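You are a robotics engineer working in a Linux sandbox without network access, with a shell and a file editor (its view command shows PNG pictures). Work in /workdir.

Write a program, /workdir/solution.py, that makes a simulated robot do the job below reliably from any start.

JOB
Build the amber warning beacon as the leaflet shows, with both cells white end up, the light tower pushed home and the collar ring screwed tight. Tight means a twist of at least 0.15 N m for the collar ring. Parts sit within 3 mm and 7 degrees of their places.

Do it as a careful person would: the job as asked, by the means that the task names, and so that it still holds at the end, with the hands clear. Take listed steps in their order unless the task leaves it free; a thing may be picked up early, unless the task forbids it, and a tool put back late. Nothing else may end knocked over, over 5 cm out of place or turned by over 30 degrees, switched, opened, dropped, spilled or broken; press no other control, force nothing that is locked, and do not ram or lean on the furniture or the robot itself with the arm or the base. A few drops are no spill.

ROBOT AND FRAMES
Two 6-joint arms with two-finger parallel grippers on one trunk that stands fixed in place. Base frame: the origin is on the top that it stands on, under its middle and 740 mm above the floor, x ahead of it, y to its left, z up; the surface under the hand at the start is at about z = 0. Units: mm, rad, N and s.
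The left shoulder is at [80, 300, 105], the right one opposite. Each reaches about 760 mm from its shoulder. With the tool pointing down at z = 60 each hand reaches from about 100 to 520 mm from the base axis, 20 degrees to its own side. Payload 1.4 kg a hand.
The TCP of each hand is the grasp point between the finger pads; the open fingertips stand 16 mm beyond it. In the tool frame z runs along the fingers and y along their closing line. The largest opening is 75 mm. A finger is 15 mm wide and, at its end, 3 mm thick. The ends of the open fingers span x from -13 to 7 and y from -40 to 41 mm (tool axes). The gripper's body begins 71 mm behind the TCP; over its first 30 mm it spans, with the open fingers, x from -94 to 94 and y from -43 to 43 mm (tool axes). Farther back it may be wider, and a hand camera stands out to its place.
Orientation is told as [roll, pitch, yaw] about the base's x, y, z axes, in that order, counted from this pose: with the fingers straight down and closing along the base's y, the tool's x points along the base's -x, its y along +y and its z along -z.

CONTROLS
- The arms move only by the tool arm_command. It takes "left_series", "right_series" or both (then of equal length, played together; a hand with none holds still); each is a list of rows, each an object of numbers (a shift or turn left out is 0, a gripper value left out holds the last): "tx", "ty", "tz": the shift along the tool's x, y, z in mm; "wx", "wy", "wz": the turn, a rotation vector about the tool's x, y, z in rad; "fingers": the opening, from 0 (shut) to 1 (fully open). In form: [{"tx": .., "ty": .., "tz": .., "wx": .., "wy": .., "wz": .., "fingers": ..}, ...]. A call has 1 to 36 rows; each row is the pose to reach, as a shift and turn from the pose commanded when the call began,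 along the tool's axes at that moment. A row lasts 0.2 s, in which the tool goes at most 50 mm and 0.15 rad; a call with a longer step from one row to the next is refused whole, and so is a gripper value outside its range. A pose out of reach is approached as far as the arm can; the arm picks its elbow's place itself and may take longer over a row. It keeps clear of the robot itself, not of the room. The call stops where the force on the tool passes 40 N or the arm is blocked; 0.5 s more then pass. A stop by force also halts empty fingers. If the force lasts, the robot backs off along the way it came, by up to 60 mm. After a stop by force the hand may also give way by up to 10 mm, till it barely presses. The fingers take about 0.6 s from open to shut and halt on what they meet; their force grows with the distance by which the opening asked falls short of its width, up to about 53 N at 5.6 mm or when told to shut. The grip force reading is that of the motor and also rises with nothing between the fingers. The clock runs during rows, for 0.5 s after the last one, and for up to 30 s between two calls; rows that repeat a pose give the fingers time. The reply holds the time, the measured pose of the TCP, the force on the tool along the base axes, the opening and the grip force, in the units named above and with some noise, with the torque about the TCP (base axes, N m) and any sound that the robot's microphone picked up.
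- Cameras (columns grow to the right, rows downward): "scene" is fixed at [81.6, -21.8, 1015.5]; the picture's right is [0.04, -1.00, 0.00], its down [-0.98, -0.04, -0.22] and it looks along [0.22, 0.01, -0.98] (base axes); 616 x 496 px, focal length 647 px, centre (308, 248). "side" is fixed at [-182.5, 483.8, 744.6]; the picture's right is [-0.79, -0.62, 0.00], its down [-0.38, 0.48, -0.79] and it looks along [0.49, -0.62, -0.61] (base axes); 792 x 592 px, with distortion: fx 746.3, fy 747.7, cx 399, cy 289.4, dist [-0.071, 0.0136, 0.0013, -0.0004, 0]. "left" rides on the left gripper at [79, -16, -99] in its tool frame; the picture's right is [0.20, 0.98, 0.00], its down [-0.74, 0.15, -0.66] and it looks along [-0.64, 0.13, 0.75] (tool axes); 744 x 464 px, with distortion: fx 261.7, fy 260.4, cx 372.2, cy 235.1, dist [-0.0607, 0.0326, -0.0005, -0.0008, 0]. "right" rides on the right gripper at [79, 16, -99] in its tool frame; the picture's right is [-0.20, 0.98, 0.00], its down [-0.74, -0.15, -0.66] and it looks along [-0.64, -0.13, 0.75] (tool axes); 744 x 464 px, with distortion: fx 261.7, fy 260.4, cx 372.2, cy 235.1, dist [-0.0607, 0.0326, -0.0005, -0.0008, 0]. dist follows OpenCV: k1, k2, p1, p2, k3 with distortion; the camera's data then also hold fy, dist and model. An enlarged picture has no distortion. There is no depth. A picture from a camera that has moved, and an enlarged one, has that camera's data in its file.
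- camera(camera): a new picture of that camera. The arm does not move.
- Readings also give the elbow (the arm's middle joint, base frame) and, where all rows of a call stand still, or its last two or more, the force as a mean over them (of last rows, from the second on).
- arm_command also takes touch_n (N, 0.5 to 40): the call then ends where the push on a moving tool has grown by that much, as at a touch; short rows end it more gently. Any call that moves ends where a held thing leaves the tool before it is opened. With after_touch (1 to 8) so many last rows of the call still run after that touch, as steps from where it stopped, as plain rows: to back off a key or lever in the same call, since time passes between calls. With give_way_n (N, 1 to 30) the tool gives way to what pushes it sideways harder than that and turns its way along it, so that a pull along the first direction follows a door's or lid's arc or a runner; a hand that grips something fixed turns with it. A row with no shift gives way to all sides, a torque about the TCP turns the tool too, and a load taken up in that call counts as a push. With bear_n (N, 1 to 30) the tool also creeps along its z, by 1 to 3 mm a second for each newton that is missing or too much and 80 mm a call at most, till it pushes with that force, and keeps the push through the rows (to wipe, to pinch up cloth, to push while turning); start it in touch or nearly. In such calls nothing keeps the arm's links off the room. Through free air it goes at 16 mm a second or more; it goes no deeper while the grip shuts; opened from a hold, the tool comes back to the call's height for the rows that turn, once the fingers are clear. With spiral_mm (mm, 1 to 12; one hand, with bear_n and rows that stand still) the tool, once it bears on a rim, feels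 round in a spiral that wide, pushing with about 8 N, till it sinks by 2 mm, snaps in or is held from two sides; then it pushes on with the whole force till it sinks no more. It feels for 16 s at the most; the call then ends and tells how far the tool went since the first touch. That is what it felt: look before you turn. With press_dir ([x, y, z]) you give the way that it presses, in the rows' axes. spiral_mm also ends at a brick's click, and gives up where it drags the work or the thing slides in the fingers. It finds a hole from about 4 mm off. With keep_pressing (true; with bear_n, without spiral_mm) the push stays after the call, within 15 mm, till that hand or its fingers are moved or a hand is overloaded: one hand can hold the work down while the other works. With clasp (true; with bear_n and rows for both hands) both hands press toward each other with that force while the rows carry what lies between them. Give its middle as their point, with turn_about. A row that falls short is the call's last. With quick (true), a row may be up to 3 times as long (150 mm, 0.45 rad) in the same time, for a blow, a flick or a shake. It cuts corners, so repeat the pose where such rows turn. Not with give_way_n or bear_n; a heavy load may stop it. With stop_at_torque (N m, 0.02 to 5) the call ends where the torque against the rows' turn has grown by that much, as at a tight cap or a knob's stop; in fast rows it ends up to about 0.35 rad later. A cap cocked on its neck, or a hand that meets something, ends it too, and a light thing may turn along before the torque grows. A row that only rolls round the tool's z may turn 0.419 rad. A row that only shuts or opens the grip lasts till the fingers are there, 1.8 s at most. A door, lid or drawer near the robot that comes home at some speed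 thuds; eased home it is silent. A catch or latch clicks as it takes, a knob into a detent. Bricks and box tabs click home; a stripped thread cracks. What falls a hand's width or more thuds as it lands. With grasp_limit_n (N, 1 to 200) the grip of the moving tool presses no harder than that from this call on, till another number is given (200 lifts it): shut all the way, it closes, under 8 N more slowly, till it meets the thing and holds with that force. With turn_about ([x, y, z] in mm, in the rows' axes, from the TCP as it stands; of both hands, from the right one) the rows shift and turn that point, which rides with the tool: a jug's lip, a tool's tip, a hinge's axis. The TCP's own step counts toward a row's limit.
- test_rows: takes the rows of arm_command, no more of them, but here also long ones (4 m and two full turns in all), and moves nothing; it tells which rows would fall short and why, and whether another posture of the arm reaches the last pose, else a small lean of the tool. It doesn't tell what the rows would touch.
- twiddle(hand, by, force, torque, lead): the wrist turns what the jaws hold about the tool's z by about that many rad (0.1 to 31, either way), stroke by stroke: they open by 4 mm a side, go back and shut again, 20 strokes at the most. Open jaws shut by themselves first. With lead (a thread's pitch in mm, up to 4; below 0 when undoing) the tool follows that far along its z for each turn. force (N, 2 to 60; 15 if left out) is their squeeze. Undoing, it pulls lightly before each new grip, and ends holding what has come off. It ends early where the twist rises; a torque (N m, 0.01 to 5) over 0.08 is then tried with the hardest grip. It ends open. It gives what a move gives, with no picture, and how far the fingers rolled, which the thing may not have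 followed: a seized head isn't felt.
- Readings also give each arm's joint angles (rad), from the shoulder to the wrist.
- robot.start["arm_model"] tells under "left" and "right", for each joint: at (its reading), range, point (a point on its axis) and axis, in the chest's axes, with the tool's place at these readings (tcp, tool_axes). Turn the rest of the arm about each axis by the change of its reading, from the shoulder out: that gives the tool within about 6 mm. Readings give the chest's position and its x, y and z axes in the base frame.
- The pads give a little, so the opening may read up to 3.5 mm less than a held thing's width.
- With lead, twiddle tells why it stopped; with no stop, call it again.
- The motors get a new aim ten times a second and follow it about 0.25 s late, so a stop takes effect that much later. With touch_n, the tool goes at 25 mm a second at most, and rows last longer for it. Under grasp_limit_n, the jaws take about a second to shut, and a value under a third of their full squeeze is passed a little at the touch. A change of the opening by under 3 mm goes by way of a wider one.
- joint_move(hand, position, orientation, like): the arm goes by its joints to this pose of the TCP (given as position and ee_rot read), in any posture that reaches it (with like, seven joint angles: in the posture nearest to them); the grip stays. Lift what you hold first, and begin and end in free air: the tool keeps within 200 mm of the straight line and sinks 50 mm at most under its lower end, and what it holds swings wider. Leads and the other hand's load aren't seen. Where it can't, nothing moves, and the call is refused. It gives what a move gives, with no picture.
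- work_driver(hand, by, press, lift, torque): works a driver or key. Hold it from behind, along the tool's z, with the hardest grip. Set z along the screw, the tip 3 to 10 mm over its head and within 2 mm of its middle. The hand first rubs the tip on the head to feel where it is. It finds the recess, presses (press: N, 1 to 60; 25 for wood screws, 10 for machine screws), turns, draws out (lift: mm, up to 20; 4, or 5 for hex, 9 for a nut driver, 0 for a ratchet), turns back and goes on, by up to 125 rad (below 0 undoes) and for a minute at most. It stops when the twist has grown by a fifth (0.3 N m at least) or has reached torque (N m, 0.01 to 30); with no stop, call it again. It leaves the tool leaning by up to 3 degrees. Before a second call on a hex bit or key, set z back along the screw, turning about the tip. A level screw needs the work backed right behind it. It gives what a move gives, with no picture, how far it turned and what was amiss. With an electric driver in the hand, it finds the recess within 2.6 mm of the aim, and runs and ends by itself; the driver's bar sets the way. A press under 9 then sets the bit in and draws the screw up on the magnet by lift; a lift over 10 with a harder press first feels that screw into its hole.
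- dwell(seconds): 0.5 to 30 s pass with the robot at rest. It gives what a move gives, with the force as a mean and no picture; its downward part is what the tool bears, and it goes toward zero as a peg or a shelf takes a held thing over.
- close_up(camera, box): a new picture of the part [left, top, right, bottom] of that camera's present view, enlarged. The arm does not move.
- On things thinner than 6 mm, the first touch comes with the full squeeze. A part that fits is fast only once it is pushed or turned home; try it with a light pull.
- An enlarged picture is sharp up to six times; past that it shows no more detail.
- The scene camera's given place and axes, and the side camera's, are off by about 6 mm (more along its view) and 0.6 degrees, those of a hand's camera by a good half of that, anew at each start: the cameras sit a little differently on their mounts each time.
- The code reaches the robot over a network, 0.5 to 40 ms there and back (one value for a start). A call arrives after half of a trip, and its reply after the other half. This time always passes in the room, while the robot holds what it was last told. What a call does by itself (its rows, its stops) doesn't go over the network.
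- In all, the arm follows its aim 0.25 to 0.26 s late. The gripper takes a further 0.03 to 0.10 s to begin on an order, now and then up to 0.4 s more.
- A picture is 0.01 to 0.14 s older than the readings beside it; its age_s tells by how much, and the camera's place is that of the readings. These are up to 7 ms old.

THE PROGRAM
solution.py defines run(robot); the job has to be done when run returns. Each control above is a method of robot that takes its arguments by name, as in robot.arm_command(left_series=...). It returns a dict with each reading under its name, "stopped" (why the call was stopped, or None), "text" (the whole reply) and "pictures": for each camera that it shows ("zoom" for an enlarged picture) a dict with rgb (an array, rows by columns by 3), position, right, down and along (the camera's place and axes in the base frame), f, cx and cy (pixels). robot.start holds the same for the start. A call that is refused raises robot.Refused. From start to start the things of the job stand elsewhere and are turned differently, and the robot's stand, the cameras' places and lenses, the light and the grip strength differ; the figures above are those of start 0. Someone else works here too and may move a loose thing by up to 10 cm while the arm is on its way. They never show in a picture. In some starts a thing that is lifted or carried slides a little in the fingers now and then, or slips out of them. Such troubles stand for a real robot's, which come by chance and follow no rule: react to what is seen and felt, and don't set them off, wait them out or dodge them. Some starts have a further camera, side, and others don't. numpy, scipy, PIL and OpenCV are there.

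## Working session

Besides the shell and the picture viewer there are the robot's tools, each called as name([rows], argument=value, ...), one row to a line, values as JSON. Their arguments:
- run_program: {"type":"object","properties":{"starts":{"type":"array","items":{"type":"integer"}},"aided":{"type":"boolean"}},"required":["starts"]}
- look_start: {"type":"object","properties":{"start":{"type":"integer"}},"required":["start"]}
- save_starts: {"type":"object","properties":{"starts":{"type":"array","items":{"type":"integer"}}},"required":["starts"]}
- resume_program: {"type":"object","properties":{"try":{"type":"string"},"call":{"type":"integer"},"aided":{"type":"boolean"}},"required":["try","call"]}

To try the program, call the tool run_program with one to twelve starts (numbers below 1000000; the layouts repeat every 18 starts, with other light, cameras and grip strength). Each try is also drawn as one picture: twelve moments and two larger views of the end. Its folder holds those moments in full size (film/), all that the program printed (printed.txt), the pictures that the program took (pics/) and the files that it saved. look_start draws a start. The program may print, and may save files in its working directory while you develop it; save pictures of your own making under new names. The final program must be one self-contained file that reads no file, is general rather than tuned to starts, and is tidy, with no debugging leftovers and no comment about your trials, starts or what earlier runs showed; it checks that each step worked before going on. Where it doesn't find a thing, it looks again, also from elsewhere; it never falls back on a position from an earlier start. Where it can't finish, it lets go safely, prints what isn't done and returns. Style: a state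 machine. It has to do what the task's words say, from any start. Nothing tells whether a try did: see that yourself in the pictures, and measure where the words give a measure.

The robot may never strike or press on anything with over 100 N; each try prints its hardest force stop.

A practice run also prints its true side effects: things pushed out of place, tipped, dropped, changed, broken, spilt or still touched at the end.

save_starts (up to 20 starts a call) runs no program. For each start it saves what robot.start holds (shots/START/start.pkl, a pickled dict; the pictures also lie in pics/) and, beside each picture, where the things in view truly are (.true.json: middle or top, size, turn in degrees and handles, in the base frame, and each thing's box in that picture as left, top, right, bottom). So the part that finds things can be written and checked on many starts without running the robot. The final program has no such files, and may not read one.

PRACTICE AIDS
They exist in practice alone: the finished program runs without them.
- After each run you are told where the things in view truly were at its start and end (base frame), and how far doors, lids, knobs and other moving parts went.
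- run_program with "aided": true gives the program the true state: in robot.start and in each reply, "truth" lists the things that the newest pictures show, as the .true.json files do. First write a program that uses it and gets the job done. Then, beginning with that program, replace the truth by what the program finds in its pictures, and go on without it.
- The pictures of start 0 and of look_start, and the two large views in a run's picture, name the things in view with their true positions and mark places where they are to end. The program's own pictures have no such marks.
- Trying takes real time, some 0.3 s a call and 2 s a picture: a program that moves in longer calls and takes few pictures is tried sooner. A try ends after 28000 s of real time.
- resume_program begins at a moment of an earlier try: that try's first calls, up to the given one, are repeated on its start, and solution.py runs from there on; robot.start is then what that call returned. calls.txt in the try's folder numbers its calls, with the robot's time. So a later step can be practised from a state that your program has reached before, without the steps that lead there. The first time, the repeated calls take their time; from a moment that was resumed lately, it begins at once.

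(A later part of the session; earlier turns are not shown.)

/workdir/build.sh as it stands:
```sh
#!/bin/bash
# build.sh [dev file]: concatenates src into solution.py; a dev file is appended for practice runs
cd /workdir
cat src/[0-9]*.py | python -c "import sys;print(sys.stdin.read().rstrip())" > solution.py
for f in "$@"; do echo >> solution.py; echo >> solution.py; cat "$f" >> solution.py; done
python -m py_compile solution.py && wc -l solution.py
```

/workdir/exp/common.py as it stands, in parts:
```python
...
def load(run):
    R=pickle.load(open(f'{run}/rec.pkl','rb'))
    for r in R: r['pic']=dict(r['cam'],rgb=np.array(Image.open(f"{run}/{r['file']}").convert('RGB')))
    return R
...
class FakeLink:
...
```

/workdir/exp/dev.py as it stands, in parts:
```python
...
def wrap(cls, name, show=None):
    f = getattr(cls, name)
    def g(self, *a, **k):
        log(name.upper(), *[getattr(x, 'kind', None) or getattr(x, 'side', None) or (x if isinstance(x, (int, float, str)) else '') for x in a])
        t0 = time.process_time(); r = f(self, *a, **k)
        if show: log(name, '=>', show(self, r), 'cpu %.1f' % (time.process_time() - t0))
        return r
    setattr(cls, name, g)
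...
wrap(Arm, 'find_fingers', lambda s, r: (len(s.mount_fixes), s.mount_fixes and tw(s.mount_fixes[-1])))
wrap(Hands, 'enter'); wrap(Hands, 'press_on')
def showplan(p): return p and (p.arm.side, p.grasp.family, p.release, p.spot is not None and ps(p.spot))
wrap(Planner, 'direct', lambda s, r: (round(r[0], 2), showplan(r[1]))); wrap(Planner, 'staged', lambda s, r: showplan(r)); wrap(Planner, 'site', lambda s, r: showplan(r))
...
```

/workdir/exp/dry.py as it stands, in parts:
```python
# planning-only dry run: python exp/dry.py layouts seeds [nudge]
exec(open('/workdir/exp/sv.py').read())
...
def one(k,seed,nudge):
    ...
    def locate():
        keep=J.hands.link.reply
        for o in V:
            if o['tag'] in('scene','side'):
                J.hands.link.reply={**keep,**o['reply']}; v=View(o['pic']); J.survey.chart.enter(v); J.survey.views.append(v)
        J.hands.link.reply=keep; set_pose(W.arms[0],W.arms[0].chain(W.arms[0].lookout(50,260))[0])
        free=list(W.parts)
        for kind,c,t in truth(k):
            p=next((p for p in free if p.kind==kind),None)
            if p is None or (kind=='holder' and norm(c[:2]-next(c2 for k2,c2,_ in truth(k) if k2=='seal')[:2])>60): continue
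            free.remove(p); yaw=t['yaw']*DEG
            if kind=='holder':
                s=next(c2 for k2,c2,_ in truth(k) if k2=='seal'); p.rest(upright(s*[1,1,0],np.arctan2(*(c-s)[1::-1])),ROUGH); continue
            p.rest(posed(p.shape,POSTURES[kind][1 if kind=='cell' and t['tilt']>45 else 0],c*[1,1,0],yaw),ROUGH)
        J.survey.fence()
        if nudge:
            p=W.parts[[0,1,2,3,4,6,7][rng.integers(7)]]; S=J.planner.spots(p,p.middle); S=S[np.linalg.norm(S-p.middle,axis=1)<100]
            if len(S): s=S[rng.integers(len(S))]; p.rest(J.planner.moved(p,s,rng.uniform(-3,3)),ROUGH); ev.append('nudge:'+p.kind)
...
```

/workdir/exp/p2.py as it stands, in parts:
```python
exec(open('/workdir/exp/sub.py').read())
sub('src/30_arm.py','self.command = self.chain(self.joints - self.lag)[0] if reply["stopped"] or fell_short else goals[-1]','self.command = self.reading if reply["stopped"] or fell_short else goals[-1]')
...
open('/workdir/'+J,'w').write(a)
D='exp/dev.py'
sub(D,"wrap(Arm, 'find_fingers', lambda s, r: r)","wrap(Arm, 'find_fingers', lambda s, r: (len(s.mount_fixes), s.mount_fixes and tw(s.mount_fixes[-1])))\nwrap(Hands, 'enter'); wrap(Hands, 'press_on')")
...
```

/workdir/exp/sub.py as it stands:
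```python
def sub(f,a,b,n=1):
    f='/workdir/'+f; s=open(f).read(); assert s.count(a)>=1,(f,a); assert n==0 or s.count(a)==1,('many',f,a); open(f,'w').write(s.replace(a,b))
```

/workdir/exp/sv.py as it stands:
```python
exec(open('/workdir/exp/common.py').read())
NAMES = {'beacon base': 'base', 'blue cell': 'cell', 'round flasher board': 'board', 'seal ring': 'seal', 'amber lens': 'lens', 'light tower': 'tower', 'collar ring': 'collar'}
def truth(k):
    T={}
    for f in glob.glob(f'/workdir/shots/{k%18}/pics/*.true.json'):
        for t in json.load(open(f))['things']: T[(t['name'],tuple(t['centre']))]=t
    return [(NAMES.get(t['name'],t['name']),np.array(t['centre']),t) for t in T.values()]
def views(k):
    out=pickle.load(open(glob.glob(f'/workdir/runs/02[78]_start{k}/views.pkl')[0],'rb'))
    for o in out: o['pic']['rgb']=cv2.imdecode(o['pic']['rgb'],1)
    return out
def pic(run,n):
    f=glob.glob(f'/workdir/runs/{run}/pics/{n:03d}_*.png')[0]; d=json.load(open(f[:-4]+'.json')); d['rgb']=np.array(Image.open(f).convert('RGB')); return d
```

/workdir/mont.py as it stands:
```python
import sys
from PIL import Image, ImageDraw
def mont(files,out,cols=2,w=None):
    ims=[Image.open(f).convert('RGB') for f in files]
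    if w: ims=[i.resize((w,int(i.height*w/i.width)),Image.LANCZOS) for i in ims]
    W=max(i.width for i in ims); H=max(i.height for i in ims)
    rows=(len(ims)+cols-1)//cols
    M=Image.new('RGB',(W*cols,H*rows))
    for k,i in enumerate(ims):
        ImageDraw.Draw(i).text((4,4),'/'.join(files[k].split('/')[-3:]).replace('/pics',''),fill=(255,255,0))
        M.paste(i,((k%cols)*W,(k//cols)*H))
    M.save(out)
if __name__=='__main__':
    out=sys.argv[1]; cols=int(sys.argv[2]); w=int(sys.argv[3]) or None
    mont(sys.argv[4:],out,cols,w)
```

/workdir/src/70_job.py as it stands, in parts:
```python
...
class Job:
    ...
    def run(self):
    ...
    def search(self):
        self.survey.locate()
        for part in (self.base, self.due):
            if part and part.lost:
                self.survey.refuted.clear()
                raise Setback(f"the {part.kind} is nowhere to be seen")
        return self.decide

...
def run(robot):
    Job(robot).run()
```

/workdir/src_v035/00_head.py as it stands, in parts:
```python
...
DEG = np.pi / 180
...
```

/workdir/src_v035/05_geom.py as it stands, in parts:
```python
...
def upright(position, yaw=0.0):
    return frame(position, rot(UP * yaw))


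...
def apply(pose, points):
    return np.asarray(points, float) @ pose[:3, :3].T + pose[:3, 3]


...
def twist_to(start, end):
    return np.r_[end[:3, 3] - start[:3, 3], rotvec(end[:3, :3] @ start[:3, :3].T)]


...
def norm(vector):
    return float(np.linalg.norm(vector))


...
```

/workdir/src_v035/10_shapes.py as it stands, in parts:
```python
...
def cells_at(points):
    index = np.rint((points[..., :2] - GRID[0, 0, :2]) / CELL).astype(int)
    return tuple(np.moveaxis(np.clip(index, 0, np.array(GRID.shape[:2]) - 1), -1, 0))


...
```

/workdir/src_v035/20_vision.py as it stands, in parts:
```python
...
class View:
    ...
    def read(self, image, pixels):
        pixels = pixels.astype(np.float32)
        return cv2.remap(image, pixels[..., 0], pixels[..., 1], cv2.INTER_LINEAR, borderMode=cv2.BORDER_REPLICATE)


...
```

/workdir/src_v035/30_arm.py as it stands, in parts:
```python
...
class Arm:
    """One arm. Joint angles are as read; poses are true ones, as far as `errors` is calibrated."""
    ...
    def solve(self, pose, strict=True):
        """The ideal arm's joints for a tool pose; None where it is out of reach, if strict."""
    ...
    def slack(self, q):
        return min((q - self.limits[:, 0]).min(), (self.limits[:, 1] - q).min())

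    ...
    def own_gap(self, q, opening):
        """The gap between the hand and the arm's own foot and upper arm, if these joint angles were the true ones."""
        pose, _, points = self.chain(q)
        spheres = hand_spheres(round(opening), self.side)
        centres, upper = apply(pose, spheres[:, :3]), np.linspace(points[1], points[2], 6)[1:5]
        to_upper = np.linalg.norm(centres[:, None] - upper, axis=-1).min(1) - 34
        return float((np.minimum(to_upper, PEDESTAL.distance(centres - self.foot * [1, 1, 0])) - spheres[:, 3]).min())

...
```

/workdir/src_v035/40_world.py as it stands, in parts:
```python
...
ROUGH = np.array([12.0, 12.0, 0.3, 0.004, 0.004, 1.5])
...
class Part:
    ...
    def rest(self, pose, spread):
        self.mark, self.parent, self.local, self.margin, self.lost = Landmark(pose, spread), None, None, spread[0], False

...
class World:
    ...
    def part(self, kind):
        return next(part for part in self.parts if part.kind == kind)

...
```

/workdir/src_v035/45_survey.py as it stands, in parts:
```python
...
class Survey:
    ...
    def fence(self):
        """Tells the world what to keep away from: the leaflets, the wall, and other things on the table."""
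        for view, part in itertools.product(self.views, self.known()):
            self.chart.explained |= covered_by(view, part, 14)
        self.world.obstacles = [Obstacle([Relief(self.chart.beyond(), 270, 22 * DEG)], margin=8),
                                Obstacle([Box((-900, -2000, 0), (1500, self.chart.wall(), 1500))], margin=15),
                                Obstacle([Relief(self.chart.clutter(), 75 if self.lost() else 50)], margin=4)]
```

```bash
cd /workdir && cat > exp/a13.py <<'E'
exec(open('/workdir/exp/sv.py').read())
import re
print([(k,c) for k,c,t in truth(1) if 'hold' in k or k=='seal'])
out=pickle.load(open('runs/034_start0/out.pkl','rb')); arm=Arm(FakeLink(0),'right')
print(out[6][:4],out[6][-1][:900])
E
python exp/a13.py
```

```text
[('seal', array([187., -19.,  27.])), ('parts holder', array([293., 240.,  10.]))]
(0, 10, 0, 90) right hand would fall short: row 30, 31, 32, 33, 34, 35 (row 30: the arm would meet the robot's body; short by 13.0 mm and 0.0 rad; no clear posture reaches the last pose from here)
```

```bash
cd /workdir && cat > exp/a13.py <<'E'
exec(open('/workdir/exp/sv.py').read())
import re
out=pickle.load(open('runs/034_start0/out.pkl','rb')); arm=Arm(FakeLink(0),'right')
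for sw,z,pitch,yaw,poses,t in out:
    m=re.search(r"row (\d+): ([^;]*); short by ([\d.]+)",t)
    if not m or z>50 or 'meet' not in m[2]: continue
    i=int(m[1])-1
    if i==0: continue
    qs=[arm.solve(poses[j]) for j in (i-1,i)]
    if any(q is None for q in qs): continue
    print(z,pitch,yaw,'r',400-10*i,'short',m[3],[round(arm.own_gap(q,75),1) for q in qs],'slack %.0f'%(arm.slack(qs[1])/DEG),m[2][-18:])
E
python exp/a13.py
```

```text
10 0 0 r 160 short 7.0 [15.7, 6.0] slack 35 t the robot's body
10 0 45 r 120 short 10.0 [6.1, -1.1] slack 26 t the robot's body
10 0 90 r 110 short 13.0 [6.5, -3.5] slack 21 t the robot's body
10 0 -90 r 120 short 7.0 [16.5, 6.5] slack 22 t the robot's body
10 -15 0 r 190 short 4.0 [20.6, 10.8] slack 29 t the robot's body
10 -15 45 r 150 short 9.0 [9.6, 2.1] slack 21 t the robot's body
10 -15 90 r 110 short 13.0 [-13.8, -23.8] slack 14 t the robot's body
10 -15 -90 r 120 short 9.0 [-3.8, -13.8] slack 14 t the robot's body
10 -30 0 r 190 short 10.0 [3.7, -6.0] slack 18 t the robot's body
10 -30 45 r 160 short 9.0 [3.0, -3.9] slack 13 t the robot's body
10 -30 90 r 140 short 13.0 [-3.3, -11.6] slack 8 t the robot's body
10 -30 -90 r 140 short 12.0 [-3.3, -11.6] slack 8 t the robot's body
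10 -45 0 r 180 short 13.0 [-14.2, -23.6] slack 5 t the robot's body
10 -45 45 r 170 short 11.0 [2.5, -4.3] slack 3 t the robot's body
50 0 0 r 140 short 12.0 [-3.0, -3.2] slack 27 t the robot's body
50 0 45 r 100 short 12.0 [-3.0, -3.0] slack 21 t the robot's body
50 0 90 r 120 short 10.0 [16.5, 6.5] slack 20 t the robot's body
50 0 -90 r 120 short 11.0 [16.5, 6.5] slack 20 t the robot's body
50 -15 0 r 180 short 6.0 [10.8, 1.1] slack 35 t the robot's body
50 -15 45 r 140 short 4.0 [2.1, -4.7] slack 28 t the robot's body
50 -15 90 r 140 short 5.0 [16.2, 6.2] slack 24 t the robot's body
50 -15 -90 r 140 short 9.0 [16.2, 6.2] slack 24 t the robot's body
50 -30 0 r 200 short 12.0 [13.4, 3.7] slack 27 t the robot's body
50 -30 45 r 170 short 8.0 [10.6, 3.0] slack 22 t the robot's body
50 -30 90 r 140 short 5.0 [0.8, -9.2] slack 17 t the robot's body
50 -30 -90 r 140 short 11.0 [0.8, -9.2] slack 17 t the robot's body
50 -45 0 r 200 short 12.0 [5.1, -4.6] slack 15 t the robot's body
50 -45 45 r 180 short 6.0 [10.0, 2.5] slack 13 t the robot's body
50 -45 90 r 160 short 10.0 [-14.1, -14.9] slack 9 t the robot's body
50 -45 -90 r 160 short 10.0 [-14.1, -14.9] slack 9 t the robot's body
50 -60 0 r 190 short 4.0 [-3.8, -13.4] slack 4 t the robot's body
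```

```bash
cd /workdir && python - <<'E'
exec(open('exp/sub.py').read())
sub('exp/dry.py','''        J.survey.fence()
        if nudge:''','''        if W.holder.lost:
            s=W.part('seal').middle; pts=np.array([(x,y,0.) for x in range(30,110,8) for y in range(-30,31,10)])
            best=max(np.arange(0,360,3)*DEG,key=lambda a:(~J.survey.chart.bare&J.survey.chart.seen)[cells_at(apply(upright(s,a),pts))].sum())
            W.holder.rest(upright(s,best),ROUGH)
        J.survey.fence()
        if nudge:''')
E
cat > exp/a14.py <<'E'
__name__='x'; exec(open('/workdir/exp/dry.py').read())
import cProfile,pstats
cProfile.run('one(3,1,0)','/tmp/prof'); pstats.Stats('/tmp/prof').sort_stats('cumtime').print_stats(28)
E
export OMP_NUM_THREADS=1; python exp/a14.py | cut -c1-150 | grep -v "^$" | head -45; sed -n 1,73p src/05_geom.py
```

```text
3 1 cpu 49 base 310,-165,58 base>310,-165 tower(0,-30) |
Wed Dec 23 23:58:31 2026    /tmp/prof
         13475416 function calls (13450222 primitive calls) in 58.410 seconds
   Ordered by: cumulative time
   List reduced from 912 to 28 due to restriction <28>
   ncalls  tottime  percall  cumtime  percall filename:lineno(function)
     29/1    0.006    0.000   58.410   58.410 {built-in method builtins.exec}
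        1    0.000    0.000   58.410   58.410 <string>:1(<module>)
        1    0.003    0.003   58.410   58.410 <string>:41(one)
        1    0.001    0.001   57.818   57.818 /workdir/src/70_job.py:18(run)
    12993    0.189    0.000   42.640    0.003 /workdir/src/50_plan.py:79(strain)
     9497    0.897    0.000   39.064    0.004 /workdir/src/40_world.py:87(room)
        1    0.000    0.000   37.299   37.299 /workdir/src/70_job.py:88(site)
        1    0.003    0.003   37.078   37.078 /workdir/src/50_plan.py:244(site)
       81    0.025    0.000   35.689    0.441 /workdir/src/50_plan.py:232(site_cost)
   131647    0.740    0.000   17.874    0.000 /workdir/src/40_world.py:173(gap_to)
      532    0.116    0.000   16.441    0.031 /workdir/src/50_plan.py:110(best_seat)
72671/68674    0.040    0.000   16.267    0.000 {built-in method builtins.max}
       88    0.002    0.000   16.184    0.184 /workdir/src/50_plan.py:215(free_yaws)
      196    0.013    0.000   16.180    0.083 /workdir/src/50_plan.py:219(<genexpr>)
     3608    0.030    0.000   16.168    0.004 /workdir/src/50_plan.py:218(<lambda>)
      127    0.046    0.000   15.928    0.125 /workdir/src/50_plan.py:160(finals)
   131661    0.638    0.000   12.809    0.000 /workdir/src/10_shapes.py:159(distance)
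        7    0.000    0.000   10.252    1.465 /workdir/src/70_job.py:95(fetch)
    51962    2.636    0.000   10.187    0.000 /workdir/src/30_arm.py:118(chain)
     3444    0.035    0.000    9.960    0.003 /workdir/src/50_plan.py:92(pick_cost)
        7    0.000    0.000    9.005    1.286 /workdir/src/50_plan.py:136(direct)
    18994    1.357    0.000    8.846    0.000 /workdir/src/30_arm.py:182(own_gap)
    20828    0.191    0.000    7.778    0.000 /workdir/src/40_world.py:79(hand)
        8    0.020    0.003    7.774    0.972 /workdir/src/50_plan.py:127(picks)
   518804    0.788    0.000    6.899    0.000 /workdir/src/05_geom.py:3(rot)
   557926    6.830    0.000    6.830    0.000 {method 'reduce' of 'numpy.ufunc' objects}
      302    0.005    0.000    6.315    0.021 {built-in method builtins.all}
    21294    0.190    0.000    6.144    0.000 /workdir/src/30_arm.py:150(pose_at)
# ---------------------------------------------------------------- geometry

def rot(vector):
    return cv2.Rodrigues(np.asarray(vector, float))[0]


def rotvec(matrix):
    return cv2.Rodrigues(np.ascontiguousarray(matrix[:3, :3]))[0].ravel()


def frame(position=(0, 0, 0), rotation=None):
    pose = np.eye(4)
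    pose[:3, 3] = position
    if rotation is not None:
        pose[:3, :3] = rotation
    return pose


def upright(position, yaw=0.0):
    return frame(position, rot(UP * yaw))


def inverse(pose):
    return frame(-pose[:3, :3].T @ pose[:3, 3], pose[:3, :3].T)


def apply(pose, points):
    return np.asarray(points, float) @ pose[:3, :3].T + pose[:3, 3]


def shifted(pose, shift):
    return frame(pose[:3, 3] + shift, pose[:3, :3])


def nudged(pose, twist):
    """The pose shifted by twist[:3] and turned about its own origin by twist[3:], both in base axes."""
    return frame(pose[:3, 3] + twist[:3], rot(twist[3:]) @ pose[:3, :3])


def twist_to(start, end):
    return np.r_[end[:3, 3] - start[:3, 3], rotvec(end[:3, :3] @ start[:3, :3].T)]


def unit(vectors):
    vectors = np.asarray(vectors, float)
    return vectors / np.maximum(np.linalg.norm(vectors, axis=-1, keepdims=True), 1e-9)


def norm(vector):
    return float(np.linalg.norm(vector))


def wrapped(angle, period=2 * np.pi):
    return (angle + period / 2) % period - period / 2


def yaw_of(pose):
    return float(np.arctan2(pose[1, 0] - pose[0, 1], pose[0, 0] + pose[1, 1]))


def tilt_of(pose):
    return float(np.arccos(np.clip(pose[2, 2], -1, 1)))


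def first(items):
    return items[0]


def orthonormal(matrix):
    u, _, v = np.linalg.svd(matrix)
    return u @ v
```

```bash
cd /workdir && python - <<'E'
exec(open('exp/sub.py').read())
sub('exp/dev.py',"wrap(Hands, 'enter');","wrap(Hands, 'enter'); wrap(Hands, 'plug');")
sub('exp/dev.py',"(p.arm.side, p.grasp.family, p.release,","(p.arm.side, p.grasp.family, 'skew %.0f' % (norm(twist_to(p.grasp.local, p.grasp.approach)[3:]) / DEG), p.release,")
E
./build.sh exp/dev.py; export OMP_NUM_THREADS=1 OPENBLAS_NUM_THREADS=1; nohup nice -n 19 python exp/dry.py "range(18)" "[1,2]" > /tmp/d0.txt 2>&1 &
sleep 1
```

```text
2447 solution.py
```

run_program(starts=[146,147,148,149,150,151])

```text
start 146: the program ran to its end; ended at 757 s after 538 calls; force stops 0; side effects: none; picture: runs/036_start146/film.png
truly, at the start (base frame, mm): beacon base middle [307.0, -328.0, 37.0], turned -73.0 degrees; blue cell middle [472.0, -148.0, 14.0], turned 168.0 degrees; round flasher board middle [353.0, -83.0, 6.0], turned -21.0 degrees; seal ring middle [296.0, -224.0, 27.0], turned 85.0 degrees; amber lens middle [265.0, -416.0, 31.0], turned 176.0 degrees; light tower middle [384.0, -449.0, 7.0], turned 46.0 degrees; collar ring middle [192.0, -312.0, 10.0], turned -55.0 degrees; parts holder middle [334.0, -228.0, 15.0], turned -95.0 degrees; red lens middle [388.0, 160.0, 22.0], turned -94.0 degrees; light bar base middle [273.0, 205.0, 16.0], turned -90.0 degrees; leaflet middle [539.0, -443.0, 133.0], turned -94.0 degrees; leaflet middle [617.0, 205.0, 133.0], turned -90.0 degrees; flasher board middle [416.0, 64.0, 21.0], turned -90.0 degrees; flasher board middle [372.0, 64.0, 21.0], turned -90.0 degrees; parts holder middle [393.0, 40.0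, 10.0], turned -90.0 degrees; flasher board middle [416.0, 16.0, 21.0], turned -90.0 degrees
truly, at the end (base frame, mm): beacon base middle [305.0, -331.0, 37.0], turned -157.0 degrees; blue cell middle [297.0, -334.0, 52.0], turned -50.0 degrees; round flasher board middle [306.0, -331.0, 72.0], turned -157.0 degrees; seal ring middle [310.0, -278.0, 15.0], turned 68.0 degrees; amber lens middle [265.0, -416.0, 31.0], turned 176.0 degrees; light tower middle [307.0, -330.0, 86.0], turned 23.0 degrees; collar ring middle [192.0, -312.0, 10.0], turned -55.0 degrees; red lens middle [388.0, 160.0, 22.0], turned -94.0 degrees; light bar base middle [273.0, 205.0, 16.0], turned -90.0 degrees; speaker middle [273.0, 40.0, 9.0], turned 90.0 degrees; parts holder middle [332.0, -226.0, 15.0], turned -95.0 degrees; flasher board middle [372.0, 16.0, 21.0], turned -90.0 degrees; leaflet middle [617.0, 205.0, 133.0], turned -90.0 degrees; flasher board middle [416.0, 64.0, 21.0], turned -90.0 degrees; flasher board middle [372.0, 64.0, 21.0], turned -90.0 degrees; flasher board middle [416.0, 16.0, 21.0], turned -90.0 degrees
fetch: the cell is not where it was expected
measure: the cell is not where it was expected
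fit: the right arm did not get there: stopped in row 1 (right hand): the held thing left the tool; the commanded pose is now the measured one
fetch: the seal is not where it was expected
fit: the seal is not where it was expected
check: the seal is not where it was expected
fit: the seal is not where it was expected
check: the seal is not where it was expected
fetch: the fingers are not round the seal
fetch: no way to take the seal to its place
fetch: no way to take the seal to its place
fetch: no way to take the seal to its place
fetch: no way to take the seal to its place
Not done: fitting the seal, fitting the lens, fitting the collar, tightening the collar

start 147: the program ran to its end; ended at 906 s after 672 calls; force stops 0; side effects: none; picture: runs/036_start147/film.png
truly, at the start (base frame, mm): beacon base middle [328.0, -146.0, 37.0], turned 92.0 degrees; blue cell middle [370.0, 102.0, 14.0], turned -176.0 degrees; blue cell middle [244.0, -148.0, 14.0], turned 56.0 degrees; round flasher board middle [199.0, -70.0, 6.0], turned -158.0 degrees; seal ring middle [159.0, 39.0, 27.0], turned 87.0 degrees; amber lens middle [269.0, -263.0, 31.0], turned -176.0 degrees; light tower middle [283.0, -77.0, 7.0], turned 19.0 degrees; collar ring middle [380.0, -62.0, 10.0], turned -4.0 degrees; flasher board middle [416.0, 314.0, 21.0], turned -90.0 degrees; flasher board middle [372.0, 314.0, 21.0], turned -90.0 degrees; flasher board middle [416.0, 266.0, 21.0], turned -90.0 degrees; flasher board middle [372.0, 266.0, 21.0], turned -90.0 degrees; parts holder middle [393.0, 290.0, 10.0], turned -90.0 degrees; red lens middle [388.0, 410.0, 22.0], turned -94.0 degrees; speaker middle [273.0, 290.0, 9.0], turned 90.0 degrees; light bar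 base middle [273.0, 455.0, 16.0], turned -90.0 degrees
truly, at the end (base frame, mm): beacon base middle [284.0, -189.0, 37.0], turned 155.0 degrees; blue cell middle [292.0, -193.0, 52.0], turned 78.0 degrees; round flasher board middle [284.0, -189.0, 72.0], turned 155.0 degrees; seal ring middle [283.0, -189.0, 48.0], turned 107.0 degrees; amber lens middle [283.0, -189.0, 81.0], turned -145.0 degrees; light tower middle [284.0, -189.0, 86.0], turned 155.0 degrees; collar ring middle [284.0, -189.0, 46.0], turned -56.0 degrees; flasher board middle [416.0, 314.0, 21.0], turned -90.0 degrees; flasher board middle [372.0, 314.0, 21.0], turned -90.0 degrees; flasher board middle [416.0, 266.0, 21.0], turned -90.0 degrees; flasher board middle [372.0, 266.0, 21.0], turned -90.0 degrees; parts holder middle [393.0, 290.0, 10.0], turned -90.0 degrees; red lens middle [388.0, 410.0, 22.0], turned -94.0 degrees; speaker middle [273.0, 290.0, 9.0], turned 90.0 degrees; parts holder middle [196.0, 37.0, 15.0], turned -93.0 degrees; light bar base middle [273.0, 455.0, 16.0], turned -90.0 degrees
fit: the cell cannot be lined up with its seat
fit: the cell has slid too far in the fingers
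set_aside: the cell is not where it was expected
fit: the base is not where it was expected
check: the cell does not sit in its place
fit: the seal is not where it was expected
check: the seal is not where it was expected
fetch: the seal is not where it was expected
The beacon is built.

start 148: the program ran to its end; ended at 676 s after 482 calls; force stops 0; side effects: none; picture: runs/036_start148/film.png
truly, at the start (base frame, mm): beacon base middle [288.0, -390.0, 37.0], turned 137.0 degrees; blue cell middle [388.0, -288.0, 14.0], turned -95.0 degrees; blue cell middle [441.0, -200.0, 14.0], turned -22.0 degrees; round flasher board middle [126.0, -475.0, 6.0], turned -49.0 degrees; seal ring middle [176.0, -189.0, 27.0], turned 79.0 degrees; amber lens middle [438.0, -446.0, 31.0], turned -165.0 degrees; light tower middle [205.0, -394.0, 7.0], turned -16.0 degrees; collar ring middle [382.0, -347.0, 10.0], turned 13.0 degrees; red lens middle [388.0, 160.0, 22.0], turned -94.0 degrees; light bar base middle [273.0, 205.0, 16.0], turned -90.0 degrees; leaflet middle [627.0, -333.0, 133.0], turned -87.0 degrees; leaflet middle [617.0, 205.0, 133.0], turned -90.0 degrees; parts holder middle [213.0, -196.0, 15.0], turned -101.0 degrees; flasher board middle [416.0, 64.0, 21.0], turned -90.0 degrees; flasher board middle [372.0, 64.0, 21.0], turned -90.0 degrees; parts holder middle [393.0, 40.0, 10.0], turned -90.0 degrees
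truly, at the end (base frame, mm): beacon base middle [292.0, -336.0, 37.0], turned 113.0 degrees; blue cell middle [289.0, -327.0, 52.0], turned -11.0 degrees; blue cell middle [296.0, -345.0, 52.0], turned -32.0 degrees; round flasher board middle [292.0, -336.0, 72.0], turned 113.0 degrees; seal ring middle [293.0, -336.0, 48.0], turned -47.0 degrees; amber lens middle [292.0, -336.0, 81.0], turned -175.0 degrees; light tower middle [292.0, -337.0, 86.0], turned 113.0 degrees; collar ring middle [292.0, -336.0, 46.0], turned 10.0 degrees; red lens middle [388.0, 160.0, 22.0], turned -94.0 degrees; parts holder middle [211.0, -195.0, 15.0], turned -101.0 degrees; light bar base middle [273.0, 205.0, 16.0], turned -90.0 degrees; speaker middle [273.0, 40.0, 9.0], turned 90.0 degrees; flasher board middle [372.0, 16.0, 21.0], turned -90.0 degrees; leaflet middle [617.0, 205.0, 133.0], turned -90.0 degrees; flasher board middle [416.0, 64.0, 21.0], turned -90.0 degrees; flasher board middle [372.0, 64.0, 21.0], turned -90.0 degrees
fetch: the seal is not where it was expected
The beacon is built.

start 149: the program ran to its end; ended at 686 s after 490 calls; force stops 0; side effects: none; picture: runs/036_start149/film.png
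truly, at the start (base frame, mm): beacon base middle [360.0, -301.0, 37.0], turned -58.0 degrees; blue cell middle [356.0, 126.0, 14.0], turned -164.0 degrees; blue cell middle [248.0, -204.0, 14.0], turned -22.0 degrees; round flasher board middle [191.0, -325.0, 6.0], turned 57.0 degrees; seal ring middle [272.0, -75.0, 27.0], turned 74.0 degrees; amber lens middle [259.0, 49.0, 31.0], turned 130.0 degrees; light tower middle [302.0, -203.0, 7.0], turned -177.0 degrees; collar ring middle [167.0, -23.0, 10.0], turned -59.0 degrees; flasher board middle [416.0, 264.0, 21.0], turned -90.0 degrees; flasher board middle [372.0, 264.0, 21.0], turned -90.0 degrees; red lens middle [388.0, 360.0, 22.0], turned -94.0 degrees; parts holder middle [393.0, 240.0, 10.0], turned -90.0 degrees; flasher board middle [416.0, 216.0, 21.0], turned -90.0 degrees; flasher board middle [372.0, 216.0, 21.0], turned -90.0 degrees; speaker middle [273.0, 240.0, 9.0], turned 90.0 degrees; light bar base middle [273.0, 405.0, 16.0], turned -90.0 degrees
truly, at the end (base frame, mm): beacon base middle [344.0, -283.0, 37.0], turned 114.0 degrees; blue cell middle [340.0, -274.0, 52.0], turned 38.0 degrees; blue cell middle [348.0, -291.0, 52.0], turned -89.0 degrees; round flasher board middle [344.0, -283.0, 72.0], turned -66.0 degrees; seal ring middle [344.0, -283.0, 48.0], turned -75.0 degrees; amber lens middle [344.0, -283.0, 81.0], turned -31.0 degrees; collar ring middle [344.0, -283.0, 46.0], turned 111.0 degrees; flasher board middle [416.0, 264.0, 21.0], turned -90.0 degrees; flasher board middle [372.0, 264.0, 21.0], turned -90.0 degrees; red lens middle [388.0, 360.0, 22.0], turned -94.0 degrees; parts holder middle [393.0, 240.0, 10.0], turned -90.0 degrees; flasher board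 middle [416.0, 216.0, 21.0], turned -90.0 degrees; flasher board middle [372.0, 216.0, 21.0], turned -90.0 degrees; parts holder middle [307.0, -85.0, 15.0], turned -106.0 degrees; speaker middle [273.0, 240.0, 9.0], turned 90.0 degrees; light bar base middle [273.0, 405.0, 16.0], turned -90.0 degrees
fit: the base is not where it was expected
The beacon is built.

start 150: the program ran to its end; ended at 1979 s after 1147 calls; force stops 0; side effects: none; picture: runs/036_start150/film.png
truly, at the start (base frame, mm): beacon base middle [459.0, -239.0, 37.0], turned 70.0 degrees; blue cell middle [398.0, -25.0, 14.0], turned -90.0 degrees; blue cell middle [162.0, -396.0, 14.0], turned 36.0 degrees; round flasher board middle [353.0, -192.0, 6.0], turned -152.0 degrees; seal ring middle [198.0, -135.0, 27.0], turned 57.0 degrees; amber lens middle [466.0, -353.0, 31.0], turned -1.0 degrees; light tower middle [361.0, -98.0, 7.0], turned 37.0 degrees; collar ring middle [266.0, -402.0, 10.0], turned -126.0 degrees; red lens middle [388.0, 260.0, 22.0], turned -94.0 degrees; light bar base middle [273.0, 305.0, 16.0], turned -90.0 degrees; flasher board middle [416.0, 164.0, 21.0], turned -90.0 degrees; flasher board middle [372.0, 164.0, 21.0], turned -90.0 degrees; parts holder middle [393.0, 140.0, 10.0], turned -90.0 degrees; flasher board middle [416.0, 116.0, 21.0], turned -90.0 degrees; flasher board middle [372.0, 116.0, 21.0], turned -90.0 degrees; leaflet middle [617.0, 305.0, 133.0], turned -90.0 degrees
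truly, at the end (base frame, mm): beacon base middle [313.0, -262.0, 37.0], turned 36.0 degrees; blue cell middle [320.0, -257.0, 52.0], turned -26.0 degrees; blue cell middle [306.0, -268.0, 52.0], turned 127.0 degrees; round flasher board middle [353.0, -192.0, 6.0], turned -152.0 degrees; seal ring middle [198.0, -135.0, 27.0], turned 57.0 degrees; amber lens middle [466.0, -353.0, 31.0], turned -1.0 degrees; light tower middle [361.0, -98.0, 7.0], turned 37.0 degrees; collar ring middle [266.0, -402.0, 10.0], turned -126.0 degrees; red lens middle [388.0, 260.0, 22.0], turned -94.0 degrees; parts holder middle [230.0, -156.0, 15.0], turned -123.0 degrees; light bar base middle [273.0, 305.0, 16.0], turned -90.0 degrees; flasher board middle [416.0, 164.0, 21.0], turned -90.0 degrees; flasher board middle [372.0, 164.0, 21.0], turned -90.0 degrees; parts holder middle [393.0, 140.0, 10.0], turned -90.0 degrees; flasher board middle [416.0, 116.0, 21.0], turned -90.0 degrees; flasher board middle [372.0, 116.0, 21.0], turned -90.0 degrees
check: the cell does not sit in its place
check: the cell does not sit in its place
fetch: the fingers are not round the cell
fetch: the fingers are not round the cell
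check: the cell does not sit in its place
fetch: the cell is not where it was expected
measure: the cell is not where it was expected
search: the cell is nowhere to be seen
measure: the cell is not where it was expected
search: the cell is nowhere to be seen
measure: the cell is not where it was expected
search: the cell is nowhere to be seen
measure: the cell is not where it was expected
search: the cell is nowhere to be seen
measure: the cell is not where it was expected
search: the cell is nowhere to be seen
measure: the cell is not where it was expected
Not done: fitting the cell, fitting the board, fitting the tower, fitting the seal, fitting the lens, fitting the collar, tightening the collar

start 151: the program ran to its end; ended at 727 s after 523 calls; force stops 0; side effects: none; picture: runs/036_start151/film.png
truly, at the start (base frame, mm): beacon base middle [420.0, -118.0, 37.0], turned -35.0 degrees; blue cell middle [96.0, 18.0, 14.0], turned -34.0 degrees; blue cell middle [225.0, -133.0, 14.0], turned 63.0 degrees; round flasher board middle [321.0, -121.0, 6.0], turned -158.0 degrees; seal ring middle [170.0, -31.0, 27.0], turned 101.0 degrees; amber lens middle [203.0, -269.0, 31.0], turned -96.0 degrees; light tower middle [269.0, -338.0, 7.0], turned -91.0 degrees; collar ring middle [291.0, -274.0, 10.0], turned -41.0 degrees; flasher board middle [416.0, 264.0, 21.0], turned -90.0 degrees; flasher board middle [372.0, 264.0, 21.0], turned -90.0 degrees; red lens middle [388.0, 360.0, 22.0], turned -94.0 degrees; parts holder middle [393.0, 240.0, 10.0], turned -90.0 degrees; flasher board middle [416.0, 216.0, 21.0], turned -90.0 degrees; flasher board middle [372.0, 216.0, 21.0], turned -90.0 degrees; speaker middle [273.0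, 240.0, 9.0], turned 90.0 degrees; light bar base middle [273.0, 405.0, 16.0], turned -90.0 degrees
truly, at the end (base frame, mm): beacon base middle [354.0, -200.0, 37.0], turned 24.0 degrees; blue cell middle [362.0, -196.0, 52.0], turned -54.0 degrees; round flasher board middle [354.0, -200.0, 72.0], turned 23.0 degrees; seal ring middle [354.0, -200.0, 48.0], turned 23.0 degrees; amber lens middle [354.0, -200.0, 81.0], turned 152.0 degrees; collar ring middle [354.0, -200.0, 46.0], turned -28.0 degrees; flasher board middle [416.0, 264.0, 21.0], turned -90.0 degrees; flasher board middle [372.0, 264.0, 21.0], turned -90.0 degrees; red lens middle [388.0, 360.0, 22.0], turned -94.0 degrees; parts holder middle [393.0, 240.0, 10.0], turned -90.0 degrees; flasher board middle [416.0, 216.0, 21.0], turned -90.0 degrees; flasher board middle [372.0, 216.0, 21.0], turned -90.0 degrees; parts holder middle [208.0, -24.0, 15.0], turned -80.0 degrees; speaker middle [273.0, 240.0, 9.0], turned 90.0 degrees; light bar base middle [273.0, 405.0, 16.0], turned -90.0 degrees; leaflet middle [617.0, 405.0, 133.0], turned -90.0 degrees
fetch: the lens is not where it was expected
measure: the lens is not where it was expected
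fit: the lens has slid too far in the fingers
The beacon is built.
```

```bash
cd /workdir; cat /tmp/d0.txt | cut -c1-300; n=$(grep -n "SETBACK" runs/036_start150/log.txt | head -1 | cut -d: -f1); sed -n "$((n-34)),$((n+2))p" runs/036_start150/log.txt | grep -v "look base" | cut -c1-190; grep -n "SETBACK" runs/036_start150/log.txt | head -8 | cut -c1-120
```

```text
0 1 cpu 56 base 220,-120,18 base>220,-120 tower(1,0)>355,-225 tower(0,-35) |
1 1 cpu 121 base 280,-240,-14 base>280,-240 | fetch: no clear way for the left arm x6; Not done: fitting the tower, fitting the seal, fitting the lens, fitting the collar, tightening the collar x1;
2 1 cpu 55 base 310,-345,-40 base>310,-345 tower(1,-12)>340,-420 tower(0,-35) |
3 1 cpu 28 base 310,-165,58 base>310,-165 tower(0,-30) |
4 1 cpu 10 base 288,-390,137 tower(0,-24) |
5 1 cpu 39 base 325,-300,30 base>325,-300 tower(0,-6)>340,-195 tower(0,-30) |
6 1 cpu 42 base 310,-255,-19 base>310,-255 tower(0,-24) |
7 1 cpu 61 base 310,-195,-7 base>310,-195 tower(0,-6)>370,-360 tower(0,-35) |
8 1 cpu 32 base 280,-210,-7 base>280,-210 board>265,-105 tower(0,-30) |
9 1 cpu 13 base 317,-138,-111 tower(0,-35) |
10 1 cpu 144 base 203,-420,-9 base>203,-420 tower(0,-18) tower(0,-18) tower(0,-35) | fit: no clear way for the right arm x4;
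11 1 cpu 64 base 160,-30,39 base>160,-30 cell(0,-24)>280,-90 cell(0,-35) tower(0,-35) |
12 1 cpu 51 base 130,-135,97 base>130,-135 tower(1,12)>370,-345 tower(0,-35) |
13 1 cpu 84 base 235,-75,22 base>235,-75 | fit: no clear way for the right arm x2; set_aside: no clear way for the right arm x6; no clear way for the right arm x3; Not done: fitting the cell, fitting the cell, fitting the board, fitting the tower, fitting the seal, fitting the lens, fitting the coll
14 1 cpu 83 base 180,-46,34 base>180,-46 | fetch: no clear way for the right arm x6; Not done: fitting the cell, fitting the cell, fitting the board, fitting the tower, fitting the seal, fitting the lens, fitting the collar, tightening the collar x1;
15 1 cpu 45 base 355,-225,-135 base>355,-225 tower(0,-35) |
16 1 cpu 77 base 252,-111,-102 cell(0,-35) tower(0,0)>370,-285 tower(0,-35) |
17 1 cpu 16 base 159,-75,41 tower(0,-35) |
0 2 cpu 43 base 340,-180,-6 base>340,-180 tower(1,12)>385,-240 tower(0,-35) |
1 2 cpu 124 base 280,-240,-14 base>280,-240 | fetch: no clear way for the left arm x6; Not done: fitting the tower, fitting the seal, fitting the lens, fitting the collar, tightening the collar x1;
2 2 cpu 62 base 280,-315,-33 base>280,-315 tower(1,-12)>340,-420 tower(0,-35) |
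3 2 cpu 39 base 310,-165,58 base>310,-165 tower(0,-30) |
4 2 cpu 15 base 288,-390,137 tower(0,-24) |
5 2 cpu 45 base 370,-255,-21 base>370,-255 tower(0,-24) |
6 2 cpu 58 base 310,-255,-19 base>310,-255 tower(0,-24) |
7 2 cpu 71 base 310,-195,-7 base>310,-195 tower(0,-6)>370,-360 tower(0,-35) |
8 2 cpu 39 base 280,-210,-7 base>280,-210 tower(0,-30) |
9 2 cpu 48 base 317,-138,-111 tower(0,-35) |
10 2 cpu 49 base 265,-405,-57 base>265,-405 tower(0,-18)>325,-450 tower(0,-35) |
11 2 cpu 74 base 160,-30,39 base>160,-30 cell(0,-24)>280,-90 cell(0,-35) tower(0,-35) |
12 2 cpu 54 base 145,-45,-138 base>145,-45 tower(1,12)>370,-345 tower(0,-30) |
13 2 cpu 64 base 190,-60,31 base>190,-60 L:cell0 tower(0,-35) |
14 2 cpu 85 base 180,-46,34 base>180,-46 | fetch: no clear way for the left arm x6; Not done: fitting the tower, fitting the seal, fitting the lens, fitting the collar, tightening the collar x1;
15 2 cpu 50 base 325,-210,168 base>325,-210 tower(0,-35) |
16 2 cpu 68 base 252,-111,-102 cell(0,-35) tower(0,12)>370,-285 tower(0,-35) |
17 2 cpu 18 base 159,-75,41 tower(0,-35) |
[129 239s] look cell q 0.79 n 64 moved [-1.05  0.42  1.56] [ 0.9 -0.1 -0.2] sd [2.5 0.7 2.5] -> [ 302.  -275.2   59. ] yaw 66.6 tilt 0.8
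[129 239s]   off cell away 0.39 side -0.04 h 19.33 [ 0.2 -0.1  0.1]
[130 241s]    arm r 7  F [3.3, -0.5, 4.7] T [-0.02, -0.05, -0.01] w 14.2 17.2  
[131 241s] look cell q 0.81 n 64 moved [-0.71  0.01  1.32] [ 0.2 -0.3 -0. ] sd [2.5 0.7 2.5] -> [ 302.6 -274.6   55.8] yaw 66.9 tilt 0.7
[131 241s]   off cell away 1.08 side -0.12 h 16.86 [-0.  -0.5  0.3]
[132 243s]    arm r 1  F [-0.2, 0.2, -0.6] T [0.04, 0.01, 0.03] w 14.2 16.7  
[132 243s] ALIGN right cell 18 0.45 
[133 243s] look cell q 0.78 n 62 moved [-0.71  0.12  1.27] [ 0.4 -0.3 -0. ] sd [2.5 0.7 2.5] -> [ 301.2 -274.6   56.9] yaw 67.0 tilt 0.6
[133 243s]   off cell away 0.09 side -0.31 h 17.37 [-0.1 -0.6  0.2]
[134 244s]    arm r 1  F [1.2, -0.5, 0.1] T [0.02, -0.01, -0.05] w 14.2 16.9  
[135 244s] look cell q 0.76 n 60 moved [-0.67  0.18  1.19] [ 0.4 -0.2 -0. ] sd [2.5 0.7 2.5] -> [ 301.3 -274.1   57.5] yaw 67.0 tilt 0.6
[135 244s]   off cell away 0.42 side 0.45 h 18.04 [ 0.1 -0.4  0.3]
[136 246s]    arm r 1  F [1.4, -0.2, 0.1] T [0.03, 0.02, -0.03] w 14.2 16.8  
[137 246s] look cell q 0.75 n 59 moved [-0.73  0.16  1.16] [ 0.3 -0.2  0. ] sd [2.5 0.7 2.5] -> [ 300.8 -274.3   57.6] yaw 66.9 tilt 0.2
[137 246s]   off cell away -0.86 side 0.41 h 18.37 [ 0. -0.  0.]
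[138 248s]    arm r 6  F [0.0, 0.8, 0.6] T [0.0, 0.01, 0.0] w 14.2 17.0  
[139 248s] look cell q 0.85 n 53 moved [-0.43  0.15  0.15] [0.2 0.8 0. ] sd [2.5 0.7 2.5] -> [ 301.3 -275.5   50.8] yaw 66.6 tilt 0.7
[139 248s]   off cell away -0.49 side 0.03 h 12.79 [-0.1 -0.5 -0.1]
[140 250s]    arm r 5  F [-0.5, 0.7, -0.4] T [0.02, 0.01, -0.03] w 14.2 16.9  
[141 251s]    arm r 2  F [0.4, 0.2, 0.9] T [0.0, -0.01, 0.01] w 18.4 0.1  
[142 252s]    arm r 1 {'grasp_limit_n': 200} F [0.1, -0.2, -0.1] T [-0.02, 0.0, -0.01] w 18.4 0.1  
[143 253s]    arm r 2  F [0.1, -0.2, -0.8] T [0.01, -0.05, -0.01] w 18.4 0.0  
[143 253s] STATE 143 check
[143 253s] == CHECK cell
[143 253s] INSPECT base cell
[144 254s]    arm r 3  F [-1.9, -0.7, -0.3] T [-0.02, -0.03, 0.01] w 75.1 0.0  
[145 254s] look cell q 0.80 n 69 moved [-0.12 -0.54  2.36] [ 0.3  0.1 -0. ] sd [1. 1. 2.] -> [ 300.9 -275.    40.7] yaw 67.0 tilt 0.4
[145 254s] !! SETBACK check the cell does not sit in its place | check:2248 < g:2429
[145 254s] == RECOVER cell
[145 254s] STATE 145 fetch
170:[145 254s] !! SETBACK check the cell does not sit in its place | check:2248 < g:2429
227:[173 280s] !! SETBACK check the cell does not sit in its place | check:2248 < g:2429
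245:[184 291s] !! SETBACK fetch the fingers are not round the cell | pick:1797 < g:2379 < carry_out:2201 < fetch:2190
268:[200 312s] !! SETBACK fetch the fingers are not round the cell | pick:1797 < g:2379 < carry_out:2201 < fetch:2190
395:[267 383s] !! SETBACK check the cell does not sit in its place | check:2248 < g:2429
416:[279 396s] !! SETBACK fetch the cell is not where it was expected | pick:1806 < g:2379 < carry_out:2201 < fetch:2190
448:[355 538s] !! SETBACK measure the cell is not where it was expected | inspect:1773 < g:2379 < measure:2166 < g:2429
468:[425 652s] !! SETBACK search the cell is nowhere to be seen | search:2157 < g:2429
```

```bash
cd /workdir && python mont.py pics/m1.png 2 740 runs/036_start150/my/145_* runs/036_start150/my/173_* runs/036_start150/my/267_* runs/036_start150/my/137_*; grep -A5 "== CHECK" runs/03[56]_start*/log.txt | grep "look cell" | sed 's/.*start//' | cut -c1-110; sed -n 1,60p src/10_shapes.py
```

```text
128/log.txt-[130 211s] look cell q 0.85 n 71 moved [-0.45  0.73  1.76] [-0.   0.1 -0.2] sd [1. 1. 2.] -> [ 295
128/log.txt-[174 258s] look cell q 0.86 n 71 moved [-0.18  0.22  1.93] [-0.2 -0.2 -0. ] sd [1. 1. 2.] -> [ 311
129/log.txt-[111 159s] look cell q 0.86 n 73 moved [-0.12  0.77  1.59] [ 0.1 -0.1  0. ] sd [1. 1. 2.] -> [ 317
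129/log.txt-[138 188s] look cell q 0.87 n 73 moved [-0.57 -1.05  1.9 ] [ 0.4 -0.2 -0. ] sd [1. 1. 2.] -> [ 318
130/log.txt-[129 180s] look cell q 0.85 n 72 moved [-0.92 -0.44  1.98] [-0.   0.6  0.1] sd [1. 1. 2.] -> [ 282
130/log.txt-[159 208s] look cell q 0.83 n 68 moved [-0.7   0.96  1.78] [ 0.6 -0.5  0. ] sd [1. 1. 2.] -> [ 296
131/log.txt-[120 181s] look cell q 0.85 n 71 moved [-0.35  0.19  1.71] [-0.   0.1  0. ] sd [1. 1. 2.] -> [ 286
131/log.txt-[149 211s] look cell q 0.82 n 68 moved [-1.08  0.22  1.7 ] [-0.4  0.1 -0.1] sd [1. 1. 2.] -> [ 301
146/log.txt-[163 296s] look cell q 0.82 n 68 moved [-0.98  0.49  1.88] [-0.3 -0.  -0. ] sd [1. 1. 2.] -> [ 299
146/log.txt-[226 355s] look cell q 0.88 n 73 moved [-0.65  0.38  1.67] [ 0.  -0.3  0. ] sd [1. 1. 2.] -> [ 316
147/log.txt-[199 295s] look cell q 0.86 n 71 moved [-0.68 -0.1   1.85] [ 0.1 -0.3  0. ] sd [1. 1. 2.] -> [ 298
147/log.txt-[230 334s] look cell q 0.85 n 71 moved [-0.8  -0.42  2.25] [ 0.1 -0.2  0. ] sd [1. 1. 2.] -> [ 279
147/log.txt-[261 367s] look cell q 0.84 n 70 moved [-0.66  0.03  2.12] [ 0.1 -0.1  0. ] sd [1. 1. 2.] -> [ 279
148/log.txt-[89 146s] look cell q 0.75 n 63 moved [-0.58  0.46  1.46] [ 0.2 -0.5  0.1] sd [1. 1. 2.] -> [ 301.
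148/log.txt-[120 182s] look cell q 0.85 n 71 moved [-0.42  0.21  1.95] [-0.  -0.2  0.1] sd [1. 1. 2.] -> [ 288
149/log.txt-[107 177s] look cell q 0.84 n 71 moved [-1.06  0.05  1.87] [-0.1 -0.1 -0. ] sd [1. 1. 2.] -> [ 361
149/log.txt-[142 216s] look cell q 0.86 n 71 moved [0.13 0.39 1.83] [-0.   0.2  0. ] sd [1. 1. 2.] -> [ 346.7 
150/log.txt-[145 254s] look cell q 0.80 n 69 moved [-0.12 -0.54  2.36] [ 0.3  0.1 -0. ] sd [1. 1. 2.] -> [ 300
150/log.txt-[173 280s] look cell q 0.81 n 70 moved [-0.71  0.25  2.43] [ 0.3  0.1 -0.1] sd [1. 1. 2.] -> [ 301
150/log.txt-[232 344s] look cell q 0.79 n 66 moved [-0.87  0.28  2.05] [-0.4  0.2  0.1] sd [1. 1. 2.] -> [ 316
150/log.txt-[267 383s] look cell q 0.81 n 70 moved [-0.93  0.54  2.67] [-0.1  0.1 -0. ] sd [1. 1. 2.] -> [ 301
151/log.txt-[113 194s] look cell q 0.82 n 68 moved [ 0.02 -0.8   1.58] [ 0.2 -0.2 -0.1] sd [1. 1. 2.] -> [ 348
151/log.txt-[174 257s] look cell q 0.84 n 70 moved [-0.11 -0.36  1.35] [ 0.  -0.2 -0.2] sd [1. 1. 2.] -> [ 360
# ---------------------------------------------------------------- shapes

# What tells the two sides of an edge apart: weights on the logarithms of red, green and blue.
CUES = {
    "dark": (-0.5, -0.5, -0.5),
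    "faint": (-1.5, -1.5, -1.5),
    "light": (0.5, 0.5, 0.5),
    "white": (3.0, -2.0, 0.5),
    "yellow": (0.5, 0.5, -1.0),
    "blue": (-1.0, 0.0, 1.0),
    "red": (1.5, -1.5, 0.0),
    "amber": (1.5, -0.5, -1.0),
}
SIDES = {"in": (-1, 0), "out": (1, 0), "up": (0, 1), "down": (0, -1)}
CELL = 4.0
GRID = np.stack(np.meshgrid(np.arange(-60, 720, CELL), np.arange(-800, 700, CELL), [0.0], indexing="ij"), -1)[:, :, 0]


class Rim:
    """A level circle. Its cue colour lies to `side`; `arc` may keep only the half near to or far from the eye, and
    `steep` may keep it only for an eye that is, or is not, nearly overhead."""

    def __init__(self, radius, z, cue, side="in", arc=None, at=(0, 0), steep=None):
        self.radius, self.centre, self.cue, self.side, self.arc = radius, np.array([*at, z], float), cue, side, arc
        self.steep = steep
        self.count = int(np.clip(2 * np.pi * radius / 1.4, 16, 90))

    def sample(self, eye):
        angles = (np.arange(self.count) + 0.5) * 2 * np.pi / self.count
        radial = np.stack([np.cos(angles), np.sin(angles), 0 * angles], 1)
        points = self.centre + self.radius * radial
        facing = (unit((eye - points) * [1, 1, 0]) * radial).sum(1)
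        keep = {None: np.ones(self.count, bool), "near": facing > 0.12, "far": facing < 0.0}[self.arc]
        keep &= self.steep in (None, unit(eye - self.centre)[2] > 0.93)
        outward, upward = SIDES[self.side]
        return points, np.cross(UP, radial), outward * radial + upward * UP, keep


class Flank:
    """The two outlines of an upright cylinder or cone, from (radius, z) `low` to `high`."""

    def __init__(self, low, high, cue, at=(0, 0)):
        self.low, self.high, self.cue, self.at = low, high, cue, np.array([*at, 0], float)
        self.count = int(np.clip(abs(high[1] - low[1]) / 1.4, 2, 24))

    def sample(self, eye):
        (r0, z0), (r1, z1) = self.low, self.high
        slope = (r1 - r0) / (z1 - z0)
        away = eye - self.at
        cosine = (r0 + slope * (away[2] - z0)) / max(np.hypot(*away[:2]), 1e-6)
        angles = np.arctan2(away[1], away[0]) + np.repeat([-1, 1], self.count) * np.arccos(np.clip(cosine, -1, 1))
        radial = np.stack([np.cos(angles), np.sin(angles), 0 * angles], 1)
        heights = np.tile((np.arange(self.count) + 0.5) / self.count, 2)[:, None] * (z1 - z0)
        points = self.at + (r0 + slope * heights) * radial + (z0 + heights) * UP
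        return points, unit(UP + slope * radial), -radial, np.full(len(points), abs(cosine) < 0.95)


class Line:
    """A straight edge with its cue colour toward `side`; it counts only where the eye sees the face `shown`
    and does not see the face `hidden` (both are outward normals)."""
```

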